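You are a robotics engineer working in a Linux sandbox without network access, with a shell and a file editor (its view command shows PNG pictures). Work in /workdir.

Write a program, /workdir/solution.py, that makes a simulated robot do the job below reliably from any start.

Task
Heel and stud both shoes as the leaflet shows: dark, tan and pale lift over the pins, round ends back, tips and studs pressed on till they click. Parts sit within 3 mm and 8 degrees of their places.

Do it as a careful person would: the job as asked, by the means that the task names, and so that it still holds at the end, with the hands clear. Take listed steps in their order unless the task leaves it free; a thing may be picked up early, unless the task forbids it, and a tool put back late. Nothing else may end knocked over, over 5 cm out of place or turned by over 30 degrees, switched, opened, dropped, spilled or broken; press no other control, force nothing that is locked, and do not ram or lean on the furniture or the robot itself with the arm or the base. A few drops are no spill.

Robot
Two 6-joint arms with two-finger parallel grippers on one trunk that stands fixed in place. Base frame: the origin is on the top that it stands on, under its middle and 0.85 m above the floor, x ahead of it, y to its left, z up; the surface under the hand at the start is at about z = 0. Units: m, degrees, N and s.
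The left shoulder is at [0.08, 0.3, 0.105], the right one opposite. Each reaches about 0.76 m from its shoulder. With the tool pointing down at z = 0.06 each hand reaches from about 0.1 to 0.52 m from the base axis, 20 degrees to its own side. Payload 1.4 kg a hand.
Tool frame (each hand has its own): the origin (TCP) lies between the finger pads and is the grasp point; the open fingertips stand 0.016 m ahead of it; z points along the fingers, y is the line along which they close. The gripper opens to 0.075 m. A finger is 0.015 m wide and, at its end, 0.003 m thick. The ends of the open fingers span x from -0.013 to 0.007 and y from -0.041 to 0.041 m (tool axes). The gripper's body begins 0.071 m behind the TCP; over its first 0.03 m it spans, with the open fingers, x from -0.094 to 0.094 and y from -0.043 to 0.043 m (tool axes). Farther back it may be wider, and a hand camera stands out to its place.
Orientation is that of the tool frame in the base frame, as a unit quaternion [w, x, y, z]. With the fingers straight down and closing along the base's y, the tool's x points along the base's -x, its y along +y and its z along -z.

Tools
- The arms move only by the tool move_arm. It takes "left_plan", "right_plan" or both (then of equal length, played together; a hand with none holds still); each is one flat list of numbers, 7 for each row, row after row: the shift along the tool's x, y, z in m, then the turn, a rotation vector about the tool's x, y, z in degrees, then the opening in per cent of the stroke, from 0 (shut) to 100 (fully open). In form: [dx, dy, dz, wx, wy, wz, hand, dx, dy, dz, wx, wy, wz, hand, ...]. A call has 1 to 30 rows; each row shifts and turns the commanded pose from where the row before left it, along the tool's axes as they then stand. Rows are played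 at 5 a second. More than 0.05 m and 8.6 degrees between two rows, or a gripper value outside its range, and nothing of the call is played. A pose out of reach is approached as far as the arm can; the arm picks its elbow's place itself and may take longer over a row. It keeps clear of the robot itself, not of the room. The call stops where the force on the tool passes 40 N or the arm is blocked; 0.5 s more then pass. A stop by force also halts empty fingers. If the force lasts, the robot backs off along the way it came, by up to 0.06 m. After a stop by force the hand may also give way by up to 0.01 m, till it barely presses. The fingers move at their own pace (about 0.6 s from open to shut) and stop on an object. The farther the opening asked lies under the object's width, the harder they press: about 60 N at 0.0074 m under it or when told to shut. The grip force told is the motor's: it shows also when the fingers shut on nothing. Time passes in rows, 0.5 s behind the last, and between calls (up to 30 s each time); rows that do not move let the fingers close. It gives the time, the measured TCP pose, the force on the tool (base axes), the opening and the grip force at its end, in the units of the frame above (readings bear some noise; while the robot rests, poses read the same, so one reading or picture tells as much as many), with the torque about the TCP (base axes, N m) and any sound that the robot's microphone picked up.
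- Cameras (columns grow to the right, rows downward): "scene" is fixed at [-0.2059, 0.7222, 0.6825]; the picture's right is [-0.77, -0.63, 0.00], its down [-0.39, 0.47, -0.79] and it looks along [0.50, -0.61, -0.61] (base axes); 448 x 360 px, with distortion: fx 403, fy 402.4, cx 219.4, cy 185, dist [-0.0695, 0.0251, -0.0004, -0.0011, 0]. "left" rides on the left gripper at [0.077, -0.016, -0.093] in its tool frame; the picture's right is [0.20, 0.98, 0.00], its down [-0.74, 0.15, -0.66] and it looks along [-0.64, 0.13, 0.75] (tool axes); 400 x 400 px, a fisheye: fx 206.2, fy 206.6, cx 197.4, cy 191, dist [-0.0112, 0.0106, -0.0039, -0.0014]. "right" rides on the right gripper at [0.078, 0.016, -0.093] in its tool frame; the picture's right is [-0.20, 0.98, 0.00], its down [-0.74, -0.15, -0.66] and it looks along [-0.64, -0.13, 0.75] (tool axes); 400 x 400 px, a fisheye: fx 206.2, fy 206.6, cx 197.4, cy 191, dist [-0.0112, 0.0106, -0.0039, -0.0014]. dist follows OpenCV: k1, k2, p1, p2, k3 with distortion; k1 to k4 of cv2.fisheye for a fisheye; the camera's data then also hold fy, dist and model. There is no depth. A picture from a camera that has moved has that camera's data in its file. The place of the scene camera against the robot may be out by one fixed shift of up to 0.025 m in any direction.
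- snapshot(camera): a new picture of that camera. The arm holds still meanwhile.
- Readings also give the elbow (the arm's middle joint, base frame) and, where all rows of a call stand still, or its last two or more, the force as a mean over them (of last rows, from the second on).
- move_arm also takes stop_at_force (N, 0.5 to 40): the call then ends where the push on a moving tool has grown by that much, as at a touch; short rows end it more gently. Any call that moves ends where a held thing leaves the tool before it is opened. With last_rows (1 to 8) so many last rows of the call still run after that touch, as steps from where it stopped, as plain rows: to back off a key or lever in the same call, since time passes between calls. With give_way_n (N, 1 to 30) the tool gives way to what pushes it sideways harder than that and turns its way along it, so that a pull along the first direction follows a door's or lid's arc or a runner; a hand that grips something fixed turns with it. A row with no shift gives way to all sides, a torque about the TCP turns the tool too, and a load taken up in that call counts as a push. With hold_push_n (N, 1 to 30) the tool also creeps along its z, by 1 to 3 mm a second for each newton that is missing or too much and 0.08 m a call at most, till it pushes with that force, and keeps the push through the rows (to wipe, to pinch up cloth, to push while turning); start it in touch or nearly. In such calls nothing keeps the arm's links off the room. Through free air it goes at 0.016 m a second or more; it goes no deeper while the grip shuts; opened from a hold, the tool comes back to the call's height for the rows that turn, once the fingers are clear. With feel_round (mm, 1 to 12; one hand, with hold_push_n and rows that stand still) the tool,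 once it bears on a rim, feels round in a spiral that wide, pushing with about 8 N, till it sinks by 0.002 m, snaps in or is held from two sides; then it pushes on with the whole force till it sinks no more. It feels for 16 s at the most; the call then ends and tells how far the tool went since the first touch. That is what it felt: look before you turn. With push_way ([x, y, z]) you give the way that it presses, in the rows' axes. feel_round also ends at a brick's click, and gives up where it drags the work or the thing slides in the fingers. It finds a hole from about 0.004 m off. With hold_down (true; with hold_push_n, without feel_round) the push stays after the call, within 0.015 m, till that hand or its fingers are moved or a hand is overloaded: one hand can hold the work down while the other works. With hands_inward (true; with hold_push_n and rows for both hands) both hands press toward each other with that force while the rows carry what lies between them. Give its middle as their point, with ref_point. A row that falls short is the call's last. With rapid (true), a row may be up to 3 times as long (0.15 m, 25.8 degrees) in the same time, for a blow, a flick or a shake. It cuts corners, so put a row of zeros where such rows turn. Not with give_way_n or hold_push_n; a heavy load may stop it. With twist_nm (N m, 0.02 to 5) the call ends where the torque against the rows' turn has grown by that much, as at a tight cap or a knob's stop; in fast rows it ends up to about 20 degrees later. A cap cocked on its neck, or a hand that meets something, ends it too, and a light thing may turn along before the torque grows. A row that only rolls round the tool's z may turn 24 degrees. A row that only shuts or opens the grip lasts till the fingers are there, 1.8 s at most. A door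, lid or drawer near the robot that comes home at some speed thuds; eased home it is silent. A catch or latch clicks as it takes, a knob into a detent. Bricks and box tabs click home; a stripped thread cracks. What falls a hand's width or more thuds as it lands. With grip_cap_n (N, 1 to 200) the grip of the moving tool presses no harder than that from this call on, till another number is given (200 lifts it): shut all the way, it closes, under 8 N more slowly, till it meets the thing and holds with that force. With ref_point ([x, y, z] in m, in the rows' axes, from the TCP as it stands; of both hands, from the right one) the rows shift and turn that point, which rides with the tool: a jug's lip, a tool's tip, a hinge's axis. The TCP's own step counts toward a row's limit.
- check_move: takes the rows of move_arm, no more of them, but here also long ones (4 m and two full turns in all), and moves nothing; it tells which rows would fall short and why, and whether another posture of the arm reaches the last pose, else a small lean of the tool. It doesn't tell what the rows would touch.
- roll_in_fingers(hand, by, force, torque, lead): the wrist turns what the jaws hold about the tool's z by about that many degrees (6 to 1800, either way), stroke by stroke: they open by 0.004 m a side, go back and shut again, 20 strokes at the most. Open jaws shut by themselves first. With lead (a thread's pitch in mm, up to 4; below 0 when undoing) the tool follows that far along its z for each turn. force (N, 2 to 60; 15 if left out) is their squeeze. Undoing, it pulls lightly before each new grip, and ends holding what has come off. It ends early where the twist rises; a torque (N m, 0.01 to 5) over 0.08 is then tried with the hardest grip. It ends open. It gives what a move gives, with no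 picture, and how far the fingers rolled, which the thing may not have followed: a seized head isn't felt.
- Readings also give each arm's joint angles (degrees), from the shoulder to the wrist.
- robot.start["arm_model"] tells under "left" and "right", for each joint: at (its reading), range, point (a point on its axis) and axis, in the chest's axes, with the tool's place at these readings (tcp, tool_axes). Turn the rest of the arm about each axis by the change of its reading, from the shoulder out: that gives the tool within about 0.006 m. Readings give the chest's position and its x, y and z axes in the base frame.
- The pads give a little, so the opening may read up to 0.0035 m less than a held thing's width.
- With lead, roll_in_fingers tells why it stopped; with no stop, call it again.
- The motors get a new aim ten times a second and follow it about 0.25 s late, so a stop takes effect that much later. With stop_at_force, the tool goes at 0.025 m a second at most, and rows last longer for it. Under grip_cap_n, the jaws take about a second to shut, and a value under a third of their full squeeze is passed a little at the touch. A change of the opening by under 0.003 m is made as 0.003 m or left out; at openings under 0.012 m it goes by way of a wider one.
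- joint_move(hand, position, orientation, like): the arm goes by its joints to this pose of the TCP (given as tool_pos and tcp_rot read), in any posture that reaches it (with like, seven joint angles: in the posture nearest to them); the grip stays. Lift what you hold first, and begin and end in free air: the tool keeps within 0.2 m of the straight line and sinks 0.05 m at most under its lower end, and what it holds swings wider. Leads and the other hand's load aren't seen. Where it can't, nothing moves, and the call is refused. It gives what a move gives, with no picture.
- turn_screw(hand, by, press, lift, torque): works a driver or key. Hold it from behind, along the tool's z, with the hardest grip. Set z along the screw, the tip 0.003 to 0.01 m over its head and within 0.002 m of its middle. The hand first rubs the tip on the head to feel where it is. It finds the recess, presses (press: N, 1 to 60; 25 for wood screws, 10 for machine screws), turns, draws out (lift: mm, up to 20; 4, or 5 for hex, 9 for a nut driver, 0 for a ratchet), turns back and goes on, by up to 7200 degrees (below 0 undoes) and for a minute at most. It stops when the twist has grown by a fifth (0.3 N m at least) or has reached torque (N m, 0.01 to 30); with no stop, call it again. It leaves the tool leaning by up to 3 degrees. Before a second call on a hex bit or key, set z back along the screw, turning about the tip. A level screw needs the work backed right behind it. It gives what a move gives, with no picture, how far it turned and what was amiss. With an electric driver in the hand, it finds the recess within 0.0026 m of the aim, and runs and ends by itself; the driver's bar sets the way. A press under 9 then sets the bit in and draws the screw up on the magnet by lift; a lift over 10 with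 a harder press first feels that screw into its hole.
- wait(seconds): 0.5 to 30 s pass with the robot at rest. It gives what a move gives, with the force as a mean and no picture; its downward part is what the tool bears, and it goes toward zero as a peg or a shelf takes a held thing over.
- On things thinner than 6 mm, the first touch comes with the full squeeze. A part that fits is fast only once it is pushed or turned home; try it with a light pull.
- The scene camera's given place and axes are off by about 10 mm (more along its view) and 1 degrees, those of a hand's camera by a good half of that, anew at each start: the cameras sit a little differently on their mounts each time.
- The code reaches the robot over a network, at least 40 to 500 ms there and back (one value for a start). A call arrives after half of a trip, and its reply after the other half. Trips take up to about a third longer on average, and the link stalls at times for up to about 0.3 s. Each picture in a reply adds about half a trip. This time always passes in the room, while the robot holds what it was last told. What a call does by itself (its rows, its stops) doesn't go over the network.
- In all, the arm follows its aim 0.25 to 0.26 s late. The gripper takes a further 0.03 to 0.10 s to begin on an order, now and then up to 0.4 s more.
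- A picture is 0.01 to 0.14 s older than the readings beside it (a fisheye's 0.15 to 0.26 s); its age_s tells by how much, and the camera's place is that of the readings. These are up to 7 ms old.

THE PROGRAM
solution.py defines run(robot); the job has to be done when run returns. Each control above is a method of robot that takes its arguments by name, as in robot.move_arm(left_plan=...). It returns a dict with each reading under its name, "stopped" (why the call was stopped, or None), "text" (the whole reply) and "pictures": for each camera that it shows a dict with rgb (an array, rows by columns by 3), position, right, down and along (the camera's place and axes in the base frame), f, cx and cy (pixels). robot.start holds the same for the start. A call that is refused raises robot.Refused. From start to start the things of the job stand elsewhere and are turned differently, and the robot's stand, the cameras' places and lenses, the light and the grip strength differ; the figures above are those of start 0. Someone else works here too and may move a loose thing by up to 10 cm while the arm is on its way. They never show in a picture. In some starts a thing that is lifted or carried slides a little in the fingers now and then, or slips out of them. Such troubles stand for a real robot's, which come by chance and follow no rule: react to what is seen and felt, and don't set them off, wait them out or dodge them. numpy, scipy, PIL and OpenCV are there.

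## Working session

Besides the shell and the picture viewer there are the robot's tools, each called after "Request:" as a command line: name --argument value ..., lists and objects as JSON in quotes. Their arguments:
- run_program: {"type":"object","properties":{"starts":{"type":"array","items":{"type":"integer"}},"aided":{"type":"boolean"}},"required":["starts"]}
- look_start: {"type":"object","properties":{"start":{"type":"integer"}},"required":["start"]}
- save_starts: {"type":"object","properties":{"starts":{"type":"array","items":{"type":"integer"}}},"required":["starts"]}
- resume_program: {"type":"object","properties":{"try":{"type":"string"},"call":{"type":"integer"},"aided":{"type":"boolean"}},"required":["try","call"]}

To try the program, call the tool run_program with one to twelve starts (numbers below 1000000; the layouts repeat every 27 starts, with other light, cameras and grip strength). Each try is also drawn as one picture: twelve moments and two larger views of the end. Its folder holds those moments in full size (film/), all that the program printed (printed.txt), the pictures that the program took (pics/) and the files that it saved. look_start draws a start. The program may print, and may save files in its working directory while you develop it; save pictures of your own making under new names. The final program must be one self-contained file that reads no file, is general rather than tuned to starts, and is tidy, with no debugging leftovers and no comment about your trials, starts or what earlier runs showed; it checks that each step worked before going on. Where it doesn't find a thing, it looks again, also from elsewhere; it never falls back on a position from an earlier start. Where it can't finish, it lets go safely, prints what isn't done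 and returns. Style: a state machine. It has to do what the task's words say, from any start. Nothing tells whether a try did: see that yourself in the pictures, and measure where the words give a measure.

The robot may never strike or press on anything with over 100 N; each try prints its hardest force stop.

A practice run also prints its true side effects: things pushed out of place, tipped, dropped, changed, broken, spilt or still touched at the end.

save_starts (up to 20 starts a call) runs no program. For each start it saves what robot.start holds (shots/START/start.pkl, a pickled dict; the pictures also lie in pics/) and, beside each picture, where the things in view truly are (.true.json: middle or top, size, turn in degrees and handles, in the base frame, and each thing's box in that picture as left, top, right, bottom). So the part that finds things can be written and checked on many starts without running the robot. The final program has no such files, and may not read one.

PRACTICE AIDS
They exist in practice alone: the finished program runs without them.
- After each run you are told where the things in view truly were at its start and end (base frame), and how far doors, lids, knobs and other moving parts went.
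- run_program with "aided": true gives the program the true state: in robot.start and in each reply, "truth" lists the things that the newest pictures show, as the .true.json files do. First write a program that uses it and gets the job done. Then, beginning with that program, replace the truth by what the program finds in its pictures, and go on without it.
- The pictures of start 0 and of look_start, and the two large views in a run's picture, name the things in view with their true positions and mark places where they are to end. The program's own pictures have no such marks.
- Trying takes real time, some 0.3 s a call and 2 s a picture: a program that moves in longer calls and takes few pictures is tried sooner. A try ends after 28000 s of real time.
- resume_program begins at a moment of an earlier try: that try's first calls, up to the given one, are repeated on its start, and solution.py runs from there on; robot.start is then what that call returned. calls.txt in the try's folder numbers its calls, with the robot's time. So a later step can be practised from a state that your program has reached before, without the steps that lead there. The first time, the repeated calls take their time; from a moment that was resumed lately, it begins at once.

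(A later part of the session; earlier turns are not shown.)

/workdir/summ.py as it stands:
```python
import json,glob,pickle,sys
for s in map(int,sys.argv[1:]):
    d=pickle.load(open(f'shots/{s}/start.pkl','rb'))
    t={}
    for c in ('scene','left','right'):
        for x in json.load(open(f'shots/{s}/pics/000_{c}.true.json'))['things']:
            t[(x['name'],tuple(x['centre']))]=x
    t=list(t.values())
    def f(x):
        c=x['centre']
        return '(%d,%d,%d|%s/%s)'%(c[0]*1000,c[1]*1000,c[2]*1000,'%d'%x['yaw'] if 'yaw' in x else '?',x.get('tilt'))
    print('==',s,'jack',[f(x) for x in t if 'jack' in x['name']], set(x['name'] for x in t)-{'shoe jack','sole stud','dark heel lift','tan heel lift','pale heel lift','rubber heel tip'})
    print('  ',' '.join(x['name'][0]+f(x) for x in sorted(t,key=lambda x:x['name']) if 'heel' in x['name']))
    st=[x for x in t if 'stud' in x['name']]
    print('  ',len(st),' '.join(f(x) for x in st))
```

```bash
cd /workdir && ls && cat dev/kin.py dev/cam.py dev/expl.py
```

```text
__pycache__
dev
last.sh
mk.sh
pics
runs
sheet.py
shots
solution.py
start0
summ.py
tmp
up.py
import numpy as np
from scipy.spatial.transform import Rotation

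UP = np.array([0.0, 0.0, 1.0])

def unit(v):
    v = np.asarray(v, float)
    return v / np.linalg.norm(v)

def rot(vec):
    return Rotation.from_rotvec(np.asarray(vec, float)).as_matrix()

def rotvec(R):
    return Rotation.from_matrix(R).as_rotvec()

def turn(axis, degrees):
    return rot(unit(axis) * np.radians(degrees))

def pose(R=None, p=None):
    T = np.eye(4)
    if R is not None:
        T[:3, :3] = R
    if p is not None:
        T[:3, 3] = p
    return T

def inv(T):
    return pose(T[:3, :3].T, -T[:3, :3].T @ T[:3, 3])

def apply(T, pts):
    return np.asarray(pts, float) @ T[:3, :3].T + T[:3, 3]

class Chain:
    UPPER, FORE, BEND, WRIST, HAND, CRANK, REACH0 = 0.264, 0.2522, 13.76, 0.0744, 0.1656, 0.044, 0.02
    LOW = np.array([-148, -88, 2, -88, 2, -118.0])
    HIGH = np.array([173, 118, 175, 88, 178, 118.0])

    def __init__(self, side):
        self.s = 1.0 if side == 'left' else -1.0
        self.base = np.array([0.06, 0.3 * self.s, 0.105])

    def frames(self, q):
        s = self.s
        R = turn(UP, -s * q[0])
        Y = [0, 1, 0]
        shoulder = self.base + R @ [self.REACH0, 0, 0]
        elbow = shoulder + R @ turn(Y, q[1]) @ UP * self.UPPER
        wrist = elbow + R @ turn(Y, q[1] + q[2] - self.BEND) @ UP * self.FORE
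        R = R @ turn(Y, q[1] + q[2] + q[3])
        knuckle = wrist + R @ UP * self.WRIST
        R = R @ turn([1, 0, 0], -s * (q[4] - 90)) @ turn(UP, -s * q[5])
        return pose(R, knuckle + R @ [self.CRANK, 0, self.HAND]), np.array([shoulder, elbow, wrist, knuckle])

    def fk(self, q):
        return self.frames(q)[0]

    def ik(self, T):
        s, R = self.s, T[:3, :3]
        w = T[:3, 3] - R @ [self.CRANK, 0, self.HAND] - self.base
        yaw = np.arctan2(w[1], w[0])
        c, n = np.cos(yaw), np.sin(yaw)
        L = np.array([[c, n, 0], [-n, c, 0], [0, 0, 1]]) @ R
        pitch = np.arctan2(L[0, 2], L[2, 2]) % (2 * np.pi)
        side = -np.arcsin(np.clip(L[1, 2], -1, 1))
        roll = np.arctan2(L[1, 0], L[1, 1])
        r = np.hypot(w[0], w[1]) - self.REACH0 - self.WRIST * np.sin(pitch)
        z = w[2] - self.WRIST * np.cos(pitch)
        cosine = (r * r + z * z - self.UPPER ** 2 - self.FORE ** 2) / (2 * self.UPPER * self.FORE)
        if abs(cosine) > 1:
            return None
        bend = np.arccos(cosine)
        lift = np.arctan2(r, z) - np.arctan2(self.FORE * np.sin(bend), self.UPPER + self.FORE * cosine)
        yaw, lift, bend, pitch, side, roll = np.degrees([yaw, lift, bend, pitch, side, roll])
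        bend += self.BEND
        return np.array([-s * yaw, lift, bend, pitch - lift - bend, 90 - s * side, -s * roll])

    def margin(self, T):
        q = self.ik(T)
        return -99.0 if q is None else float(np.min(np.minimum(q - self.LOW, self.HIGH - q)))

def tool_pose(p, heading, lean=0.0, roll=0.0):
    """Fingers down, leaning forward by lean toward the compass heading (camera behind)."""
    R = turn(UP, heading) @ turn([0, 1, 0], 180 - lean) @ turn(UP, roll)
    return pose(R, p)
import cv2

class View:
    """One fisheye picture; T is the camera's pose as read."""
    def __init__(self, pic):
        self.rgb = np.asarray(pic['rgb'])
        self.f = np.array([pic['f'], pic['fy']])
        self.c = np.array([pic['cx'], pic['cy']])
        self.k = np.asarray(pic['dist'], float)
        u, _, v = np.linalg.svd(np.array([pic['right'], pic['down'], pic['along']]).T)
        self.T = pose(u @ v, pic['position'])

    def bend(self, a):
        s, k = a * a, self.k
        return a * (1 + s * (k[0] + s * (k[1] + s * (k[2] + s * k[3]))))

    def project(self, P):
        P = np.asarray(P, float)
        r = np.hypot(P[..., 0], P[..., 1]) + 1e-12
        a = np.arctan2(r, P[..., 2])
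        return P[..., :2] * ((self.bend(np.minimum(a, 1.45)) + np.maximum(a - 1.45, 0)) / r)[..., None] * self.f + self.c

    def rays(self, px):
        m = (np.asarray(px, float) - self.c) / self.f
        d = np.linalg.norm(m, axis=-1) + 1e-12
        a = d.copy()
        for _ in range(6):
            a += d - self.bend(a)
        return np.concatenate([m * (np.sin(a) / d)[..., None], np.cos(a)[..., None]], -1)

    @property
    def colour(self):
        if not hasattr(self, '_colour'):
            self._colour = cv2.GaussianBlur(self.rgb.astype(np.float32), (0, 0), 0.6)
        return self._colour

    def sample(self, px, image=None):
        image = self.colour if image is None else image
        flat = np.asarray(px, np.float32).reshape(-1, 2)
        rows = -(-len(flat) // 1024)
        grid = np.resize(flat, (rows, 1024, 2))
        out = cv2.remap(image, grid, None, cv2.INTER_CUBIC, borderMode=cv2.BORDER_REPLICATE)
        return out.reshape(rows * 1024, -1)[:len(flat)].reshape(np.shape(px)[:-1] + image.shape[2:])

    def inside(self, px, border=4):
        h, w = self.rgb.shape[:2]
        return ((px[..., 0] > border) & (px[..., 0] < w - 1 - border) & (px[..., 1] > border)
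                & (px[..., 1] < h - 1 - border) & (np.linalg.norm(px - self.c, axis=-1) < 1.07 * self.f[0] - border))

    def normals(self, P, outward):
        """Pixels and unit picture normals of edge points P whose edges run along `tangent`."""
        px = self.project(P)
        t = self.project(P + 1e-4 * outward) - px
        t /= np.linalg.norm(t, axis=-1, keepdims=True) + 1e-12
        return px, np.stack([t[:, 1], -t[:, 0]], -1)

    def edges(self, px, n, reach, tint=None):
        """Offset along n and strength of the best edge near each pixel; tint picks a signed colour step."""
        t = np.arange(-reach - 1.5, reach + 1.6, 0.5)
        along = np.stack([-n[:, 1], n[:, 0]], -1)
        at = px[:, None, None] + t[None, :, None, None] * n[:, None, None] + np.array([-1.0, 0, 1])[:, None] * along[:, None, None]
        profile = self.sample(at).mean(2)
        step = profile[:, 4:] - profile[:, :-4]
        response = np.linalg.norm(step, axis=-1) / np.sqrt(3) if tint is None else step @ np.asarray(tint, np.float32)
        t, mid = t[3:-3], response[:, 1:-1]
        peak = (mid >= response[:, :-2]) & (mid > response[:, 2:]) & (mid > 0)
        score = np.where(peak, np.sqrt(np.maximum(mid, 0)) * np.exp(-0.5 * (t / (0.8 * reach)) ** 2), 0)
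        k, i = score.argmax(1), np.arange(len(px))
        a, b, c = response[i, k], response[i, k + 1], response[i, k + 2]
        found = (score[i, k] > 0) & self.inside(px)
        return t[k] + 0.25 * (a - c) / np.minimum(a - 2 * b + c, -1e-6) * found, b * found
import pickle
def quat_R(q): return Rotation.from_quat([q[1],q[2],q[3],q[0]]).as_matrix()
LOG=[]
OUT=open('verbose.txt','w')
def note(*a): print(*a,file=OUT,flush=True)
class Arm:
    def __init__(s,robot,side):
        s.robot,s.side=robot,side; s.ch=Chain(side); s.read(robot.start); s.cmd=s.T.copy(); s.grip=100
        s.cam=inv(s.T)@cam_pose(robot.start['pictures'][side])
    def read(s,r):
        s.r=r; s.T=pose(quat_R(r[s.side+'_tcp_rot']),r[s.side+'_tool_pos'])
        s.q=np.delete(np.array(r[s.side+'_joint angles']),2)
    def rows(s,poses,grip):
        out=[]; c=s.cmd
        for P in poses:
            D=inv(c)@P; out+=list(D[:3,3])+list(np.degrees(rotvec(D[:3,:3])))+[grip]; c=P
        return [float(x) for x in out]
    def play(s,poses,grip=None,**kw):
        if grip is not None: s.grip=grip
        for i in range(0,len(poses),30):
            r=s.robot.move_arm(**{s.side+'_plan':s.rows(poses[i:i+30],s.grip)},**kw); s.read(r)
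            s.cmd=poses[i:i+30][-1].copy()
            e=inv(s.cmd)@s.T
            extra=[l for l in r['text'].split('\n') if not l.startswith(('clock','left_','right_','chest','left joints','right joints'))]
            note(s.side,r['clock'],'err',np.round((s.T-s.cmd)[:3,3]*1000,1),np.round(np.degrees(rotvec(s.T[:3,:3]@s.cmd[:3,:3].T)),1),'F',r[s.side+'_force'],'open',r[s.side+'_opening'],r['stopped'],extra)
            LOG.append(dict(kind='move',side=s.side,cmd=s.cmd.copy(),r={k:v for k,v in r.items() if k not in('pictures',)}))
            if r['stopped']:
                s.cmd=s.T.copy(); return r
        return r
    def joints(s,T,**kw):
        q0,q1=s.ch.ik(s.cmd),s.ch.ik(T)
        assert s.ch.margin(T)>2,(s.ch.margin(T),q1)
        n=1
        while True:
            P=[s.ch.fk(q0+(q1-q0)*k/n) for k in range(n+1)]
            if all(np.linalg.norm((a-b)[:3,3])<0.04 and np.linalg.norm(rotvec(a[:3,:3].T@b[:3,:3]))<np.radians(8) for a,b in zip(P,P[1:])): break
            n+=1
        return s.play(P[1:],**kw)
    def line(s,T,step=0.03,**kw):
        d=T[:3,3]-s.cmd[:3,3]; w=rotvec(T[:3,:3]@s.cmd[:3,:3].T)
        n=int(max(np.linalg.norm(d)/step,np.degrees(np.linalg.norm(w))/8))+1
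        return s.play([pose(rot(w*k/n)@s.cmd[:3,:3],s.cmd[:3,3]+d*k/n) for k in range(1,n+1)],**kw)
    def shift(s,d,**kw):
        return s.line(pose(s.cmd[:3,:3],s.cmd[:3,3]+d),**kw)
    def snap(s,tag=''):
        r=s.robot.snapshot(camera=s.side); p=r['pictures'][s.side]
        LOG.append(dict(kind='pic',tag=tag,side=s.side,pic=p,T=s.T.copy(),q=s.q.copy(),open=s.r[s.side+'_opening'],truth=r.get('truth')))
        return p
    def radial(s,p):
        v=np.array(p)-s.ch.base; return np.degrees(np.arctan2(v[1],v[0]))
    def at(s,p,lean=0,roll=0,dh=0):
        return tool_pose(p,s.radial(p)+dh,lean,roll)
def cam_pose(p):
    R=np.array([p['right'],p['down'],p['along']]).T
    u,_,v=np.linalg.svd(R)
    return pose(u@v,p['position'])
def scene(robot,tag=''):
    r=robot.snapshot(camera='scene'); LOG.append(dict(kind='pic',tag=tag,side='scene',pic=r['pictures']['scene'],truth=r.get('truth')))
def run(robot):
    try: main(robot)
    finally: pickle.dump(LOG,open('log.pkl','wb'))
```

View /workdir/start0/pics/000_scene.png

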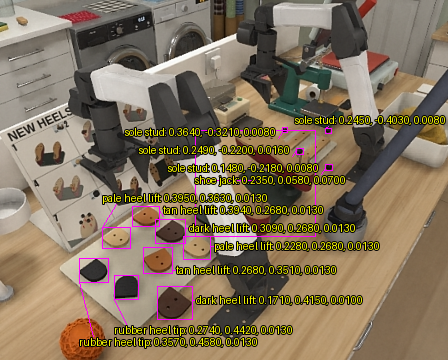

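```bash
cd /workdir && cat tmp/common.py tmp/ba4.py tmp/fing.py dev/e2.py sheet.py up.py mk.sh last.sh; ls runs runs/*
```

```text
import sys,pickle,json,glob
import numpy as np, cv2
from scipy.optimize import least_squares
np.set_printoptions(precision=2,suppress=True,linewidth=170)
exec(open('/workdir/dev/kin.py').read()); exec(open('/workdir/dev/cam.py').read())
def pics(run): return [e for e in pickle.load(open(run+'/log.pkl','rb')) if e['kind']=='pic']
def blobs(v):
    g=v.rgb.astype(np.float32).mean(2)
    g=cv2.GaussianBlur(g,(0,0),0.7)
    bg=cv2.morphologyEx(g,cv2.MORPH_CLOSE,cv2.getStructuringElement(cv2.MORPH_ELLIPSE,(23,23)))
    d=1-g/(bg+1)
    n,lab,st,cen=cv2.connectedComponentsWithStats(((d>0.3)&(bg>45)).astype(np.uint8))
    out=[]
    for i in range(1,n):
        x,y,w,h,a=st[i]
        if a<4 or w>26 or h>22 or a<0.55*w*h or x<4 or y<4 or x+w>395 or y+h>395: continue
        sl=np.s_[y-3:y+h+3,x-3:x+w+3]
        m=cv2.dilate((lab[sl]==i).astype(np.uint8),np.ones((5,5),np.uint8))>0
        ring=g[sl][~m]
        if len(ring)<8 or ring.std()>0.12*ring.mean(): continue
        W=np.clip(1-g[sl]/np.median(ring)-0.08,0,1)*m
        yy,xx=np.mgrid[sl]
        out.append(((W*xx).sum()/W.sum(),(W*yy).sum()/W.sum(),a))
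    return np.array(out).reshape(-1,3)
exec(open('tmp/common.py').read())
CH={s:Chain(s) for s in('left','right')}
def grav(ch,q):
    # gravity torque proxies per joint via potential energy gradient
    def U(q):
        T,F=ch.frames(q); 
        return 9.81*(1.2*(F[0,2]+F[1,2])/2+0.9*(F[1,2]+F[2,2])/2+0.4*F[3,2]+0.8*apply(T,[-0.044,0,-0.11])[2])
    return np.array([-(U(q+np.eye(6)[j]*.01)-U(q))/np.radians(.01) for j in range(6)])
for st in (0,13):
  D=pickle.load(open(f'tmp/pnp_{st}.pkl','rb'))
  for side in('left','right'):
    E=[d for d in D.values() if d['e']['side']==side]; ch=CH[side]
    for d in E:
        d['v']=View(d['e']['pic']); d['q']=ch.ik(d['e']['T']); d['g']=grav(ch,d['q']); d['C']=inv(ch.fk(d['q']))@d['v'].T
        mv=d['e']['mv']; d['lag']=ch.ik(mv['cmd'])-d['q'] if mv else np.zeros(6)
        d['dir']=np.sign(ch.ik(mv['cmd'])-ch.ik(mv['prev']['cmd'])) if mv and mv['prev'] else np.zeros(6)
    names=dict(off=(0,6,3),mount=(6,12,[.6]*3+[5]*3),base=(12,15,10),tilt=(15,17,1),sag=(17,23,1),lash=(23,29,1),dirn=(29,35,.5),tool=(35,38,3),gain=(38,44,3))
    def model(d,k):
        q=d['q']+k[:6]+k[17:23]*d['g']+k[23:29]*np.tanh(d['g']/0.15)+k[29:35]*d['dir']+k[38:44]*(d['q']-[30,0,100,60,90,0])/100
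        B=pose(rot(np.radians([k[15],k[16],0])),k[12:15]/1000)
        return B@ch.fk(q)@pose(rot(np.radians(k[35:38])))@d['C']@pose(rot(np.radians(k[6:9])),k[9:12]/1000)
    for use in (('off','mount','base'),('off','mount','base','sag','lash'),('off','mount','base','dirn'),('off','mount','base','sag','lash','dirn'),('off','mount','base','sag','lash','dirn','tilt','gain')):
        idx=np.concatenate([np.arange(*names[n][:2]) for n in use]); sg=np.concatenate([np.ones(names[n][1]-names[n][0])*names[n][2] for n in use])
        def res(x):
            k=np.zeros(44); k[idx]=x
            return np.concatenate([(d['v'].project(apply(inv(model(d,k)),d['X']))-d['px']).ravel()*2 for d in E]+[x/sg])
        s=least_squares(res,np.zeros(len(idx)),max_nfev=8); k=np.zeros(44); k[idx]=s.x
        print(st,side,'rms px %.2f'%(s.fun[:-len(idx)].std()/2),' '.join('%s%s'%(n,k[slice(*names[n][:2])]) for n in use) if len(use)in(3,6,8) else use)
exec(open('tmp/common.py').read())
def mount(side):
    s=1 if side=='left' else -1
    R=np.array([[.2026*s,-.7384,-.6432],[.9792,.1527*s,.1332*s],[0,-.6569,.754]]); u,_,v=np.linalg.svd(R)
    return pose(u@v,[.07742,-.01582*s,-.0938])
ZB=np.array([-34,-22,-10,2,11.]); ZF=np.array([-48,-38,-28,-18,-8,2,11.])
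s0=np.r_[-34,-25,-17,-9.5,-4, 19,15,11,7,4.5,3,1.5, 5.0, 0.0]
def outline(s,o):
    zs=s[-1]; nodes=np.vstack([np.c_[s[:5],np.zeros(5),ZB+zs],np.c_[np.full(7,7.),s[5:12],ZF+zs][::-1]]); P=[];Tn=[]
    for a,b,n in zip(nodes,nodes[1:],[5]*4+[3]+[5]*6):
        for u in ((np.arange(n)+.5)/n): P.append(a+(b-a)*u); Tn.append(unit(b-a))
    P=np.array(P)+[0,o/2,0]; Tn=np.array(Tn)
    return np.vstack([P,P*[1,-1,1]])/1000,np.vstack([Tn,-Tn*[1,-1,1]])
items=[]
for st in range(27):
    d=pickle.load(open(f'shots/{st}/start.pkl','rb'))
    for side in('left','right'): items.append(((st,side),View(d['pictures'][side]),d[side+'_opening']*1000))
for e in pics('runs/007_start13'):
    if e['tag']=='self' and e['T'][2,3]<0.15: items.append(((13,e['side']),View(e['pic']),e['open']*1000))
keys=sorted(set(k for k,_,_ in items)); m={k:np.zeros(6) for k in keys}
s0=np.r_[s0[:12],5.0]; s=s0.copy()
def Tc(k,mm): return inv(mount(k[1])@pose(rot(np.radians(mm[:3])),mm[3:]/1000))
def geom(k,v,o,s,mm):
    P,Tn=outline(s,o); T=Tc(k,mm); C=apply(T,P); px,n=v.normals(C,Tn@T[:3,:3].T)
    ok=np.ones(len(P),bool); h=len(P)//2; cy=inv(T)[1,3]*1000
    ok[:23]&=o/2-cy>8; ok[h:h+23]&=o/2+cy>8
    if o<10: ok[:23]=False; ok[h:h+23]=False
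    return px,n,ok
# coarse shift
for k,v,o in items[:54]:
    px,n,ok=geom(k,v,o,s,m[k]); g=np.log(v.colour.mean(2)+10); best=[]
    for dx in range(-14,15):
        for dy in range(-14,15):
            p=px+[dx,dy]; best.append((np.clip(v.sample(p+SG*2*n,g)-v.sample(p-SG*2*n,g),-.3,.5).mean() if 'SG' in globals() else 0,dx,dy))
        if 'SG' not in globals():
            SG=np.sign(((px-px[:len(px)//2].mean(0))*n)[:len(px)//2].sum()); print('sign',SG)
    _,dx,dy=max(best); m[k][3:5]=-np.array([dx,dy])*0.6
from scipy.optimize._numdiff import approx_derivative
for it,reach in enumerate((6,5,4,3,2.5,2.5,2.5)):
    N=len(s)+6*len(keys); H=np.zeros((N,N)); g=np.zeros(N); rs=[]
    for k,v,o in items:
        px,n,ok=geom(k,v,o,s,m[k]); t,w=v.edges(px,n*SG,reach,np.ones(3)/3); ob=px+t[:,None]*n*SG
        ok&=w>15; f=lambda z:((geom(k,v,o,z[:len(s)],z[len(s):])[0]-ob)*n).sum(1)[ok]
        z=np.r_[s,m[k]]; r=f(z); J=approx_derivative(f,z,abs_step=1e-3,method='2-point'); W=1/(1+(r/(reach/6))**2)/0.4**2
        idx=np.r_[np.arange(len(s)),len(s)+6*keys.index(k)+np.arange(6)]
        H[np.ix_(idx,idx)]+=J.T@(J*W[:,None]); g[idx]+=J.T@(W*r); rs.append(np.median(abs(r)))
    sg=np.r_[np.full(len(s),5 if it else .1),np.tile([.5,.5,.5,3,3,3],len(keys))]; z=np.r_[s-s0,np.concatenate([m[k] for k in keys])]
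    C=np.linalg.inv(H+np.diag(sg**-2.)); dz=-C@(g+z/sg**2); s=s+dz[:len(s)]
    for i,k in enumerate(keys): m[k]+=dz[len(s)+6*i:len(s)+6*i+6]
    print(np.median(rs),np.max(rs),s)
M=np.array([m[k] for k in keys]); print('mean',M.mean(0),'std',M.std(0)); 
for k in ((0,'left'),(0,'right'),(13,'left'),(13,'right')):
    i=len(s)+6*keys.index(k); print(k,m[k],np.sqrt(np.diag(C)[i:i+6]))
ims=[]
for k,v,o in items[54:]:
    px,n,ok=geom(k,v,o,s,m[k]); im=cv2.resize(v.rgb[130:260,100:300,::-1],None,fx=2,fy=2,interpolation=cv2.INTER_CUBIC)
    for p in px[ok]: cv2.circle(im,tuple(((p-[100,130])*2+.5).round().astype(int).tolist()),0,(0,255,0))
    ims.append(im)
cv2.imwrite('tmp/a.png',np.vstack([np.hstack(ims[0:8:2]),np.hstack(ims[1:8:2])]))
def hand_pts(side):
    s=1 if side=='left' else -1
    P=[(0,y,0.014,0.008) for y in(-.04,.04)]
    P+=[(-.02,y,-0.03,0.025) for y in(-.05,.05)]
    P+=[(x,y,-0.085,0.025) for x in(-.08,-.01) for y in(-.07,0,.07)]
    P+=[(0.08,-s*.016,-.095,.03),(-.044,0,-.13,.04),(-.044,0,-.18,.045)]
    return np.array(P)
BOX=[((-1,-1,-1),(1,1,0.025)),((0.11,-0.09,0),(0.36,0.205,0.145)),((0.46,0.05,0),(0.7,0.47,0.1)),((0.5,0.05,0),(0.7,0.47,0.28)),((0.2,-0.8,0),(0.6,-0.43,0.35)),((0.45,-0.5,0),(0.7,0,0.12)),((-0.2,-0.06,0),(0.03,0.06,0.6)),((0.0,0.25,0),(0.11,0.35,0.3)),((0.0,-0.35,0),(0.11,-0.25,0.3))]
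def clear(side,T):
    H=hand_pts(side); X=apply(T,H[:,:3])
    return min((np.linalg.norm(np.maximum(np.maximum(np.array(a)-X,X-np.array(b)),0),axis=1)-H[:,3]).min() for a,b in BOX)
def path_ok(A,T):
    q0,q1=A.ch.ik(A.cmd),A.ch.ik(T)
    return all(clear(A.side,A.ch.fk(q0+(q1-q0)*k))>0.008 for k in np.linspace(0.1,1,12))
def tour(A,rng,n,lo,hi,target,tag):
    k=0
    for _ in range(20000):
        p=rng.uniform(lo,hi); T=A.at(p,rng.uniform(-25,45),0,rng.uniform(-100,100))@pose(turn([1,0,0],rng.uniform(-20,20)))
        if A.ch.margin(T)<6 or not path_ok(A,T): continue
        c=apply(inv(T@A.cam),target(p)); 
        a=c/np.linalg.norm(c,axis=1)[:,None]
        if ((a[:,2]>0.62)&(a[:,1]<-0.12)).sum()<3: continue
        A.joints(T); A.robot.wait(seconds=0.5); A.read(A.robot.wait(seconds=0.5)); A.snap(tag); k+=1
        if k>=n: break
def main(robot):
    L,R=Arm(robot,'left'),Arm(robot,'right'); rng=np.random.default_rng(1)
    L.snap('start');R.snap('start')
    lifts=np.array([[.268,.351,.018],[.395,.363,.018],[.309,.268,.018],[.394,.268,.018],[.228,.268,.018]])
    holes=np.array([[x,y,.134] for x in(.261,.303) for y in(.178,.138,-.022,-.062)])
    rack=np.array([[x,y,.012] for x in(.22,.29) for y in(-.197,-.247,-.297,-.347)])
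    LH,RH=L.at([0.30,0.30,0.23],25),R.at([0.30,-0.28,0.23],25)
    R.joints(RH)
    tour(L,rng,16,[.18,.26,.05],[.40,.45,.17],lambda p:lifts,'board')
    L.shift([0,0,max(0,0.12-L.cmd[2,3])]); L.joints(LH)
    tour(L,rng,26,[.13,-.08,.18],[.36,.2,.25],lambda p:holes,'shoe')
    L.joints(LH)
    tour(R,rng,16,[.17,-.36,.05],[.38,-.18,.17],lambda p:rack,'rack')
    R.shift([0,0,max(0,0.12-R.cmd[2,3])]); R.joints(RH)
    tour(R,rng,20,[.18,-.1,.18],[.36,.2,.24],lambda p:holes,'shoe')
    R.joints(RH)
import sys,pickle,cv2,numpy as np
# usage: sheet.py run scale cols idx...   (idx among pictures in log.pkl)
log=[e for e in pickle.load(open(sys.argv[1]+'/log.pkl','rb')) if e['kind']=='pic']
s=float(sys.argv[2]); cols=int(sys.argv[3]); idx=list(map(int,sys.argv[4:])) or range(len(log))
ims=[]
for i in idx:
    im=cv2.resize(np.ascontiguousarray(log[i]['pic']['rgb'][:,:,::-1]),(int(400*s),int(400*s)),interpolation=cv2.INTER_CUBIC if s>=1 else cv2.INTER_AREA)
    cv2.putText(im,'%d %s %s'%(i,log[i]['side'][0],log[i]['tag']),(3,14),0,0.5,(0,255,255),1); ims.append(im)
while len(ims)%cols: ims.append(ims[0]*0)
cv2.imwrite('/workdir/tmp/a.png',np.vstack([np.hstack(ims[i:i+cols]) for i in range(0,len(ims),cols)]))
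import sys,cv2
# usage: up.py in out scale [x0 y0 x1 y1]
im=cv2.imread(sys.argv[1]); s=float(sys.argv[3])
if len(sys.argv)>4:
    x0,y0,x1,y1=map(int,sys.argv[4:8]); im=im[y0:y1,x0:x1]
cv2.imwrite(sys.argv[2],cv2.resize(im,None,fx=s,fy=s,interpolation=cv2.INTER_CUBIC))
#!/bin/bash
cd /workdir; cat dev/kin.py dev/expl.py "$@" > solution.py; python3 -m py_compile solution.py
#!/bin/bash
ls -d /workdir/runs/* | sort -V | tail -${1:-1}
runs:
002_start1
004_start0
005_start0
006_start0
006_start13
007_start13
008_start13

runs/002_start1:
pics

runs/004_start0:
calls.txt
film
film.png
log.pkl
pics
printed.txt
solution.py

runs/005_start0:
calls.txt
film
film.png
log.pkl
pics
printed.txt
solution.py

runs/006_start0:
calls.txt
film
film.png
log.pkl
pics
printed.txt
solution.py

runs/006_start13:
calls.txt
film
film.png
log.pkl
pics
printed.txt
solution.py

runs/007_start13:
calls.txt
film
film.png
log.pkl
pics
printed.txt
solution.py
verbose.txt

runs/008_start13:
calls.txt
film
film.png
log.pkl
pics
printed.txt
solution.py
verbose.txt
```

```bash
cd /workdir && python3 sheet.py runs/006_start0 1 4 2 3 4 5 20 22 25 28 46 48 50 52 62 64 66 68 && cp tmp/a.png tmp/b.png; python3 summ.py 0 1 2
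```

```text
== 0 jack ['(235,58,70|-90/0)'] set()
   d(171,415,10|-176/11) d(309,268,13|-90/0) p(395,363,13|-90/0) p(228,268,13|-90/0) r(274,442,13|44/0) r(357,458,13|-90/0) t(268,351,13|-106/0) t(394,268,13|-90/0)
   7 (249,-220,16|-133/0) (148,-218,8|173/180) (371,-157,8|-109/0) (364,-321,8|48/180) (367,-244,8|-81/0) (245,-403,8|-95/0) (331,-163,16|159/0)
== 1 jack ['(234,44,70|-90/0)'] set()
   d(220,346,13|138/0) d(309,268,13|-90/0) p(408,395,13|95/0) p(228,268,13|-90/0) r(229,462,13|77/0) r(312,449,13|29/0) t(311,363,13|-90/0) t(394,268,13|-90/0)
   7 (185,-285,16|68/0) (267,-299,15|11/41) (137,-188,8|147/0) (318,-335,16|38/0) (253,-356,16|127/0) (385,-360,8|-87/0) (322,-394,8|-167/0)
== 2 jack ['(278,57,70|-87/0)'] set()
   d(174,373,5|-152/0) d(360,268,13|-90/0) p(446,363,13|-90/0) p(278,268,13|-90/0) r(317,458,13|-90/0) r(407,458,13|-90/0) t(361,363,13|-90/0) t(445,268,13|-90/0)
   7 (303,-252,17|-89/90) (303,-208,17|94/90) (420,-327,8|107/0) (407,-356,8|-153/180) (218,-150,8|126/0) (317,-410,10|-7/161) (381,-404,8|-106/0)
```

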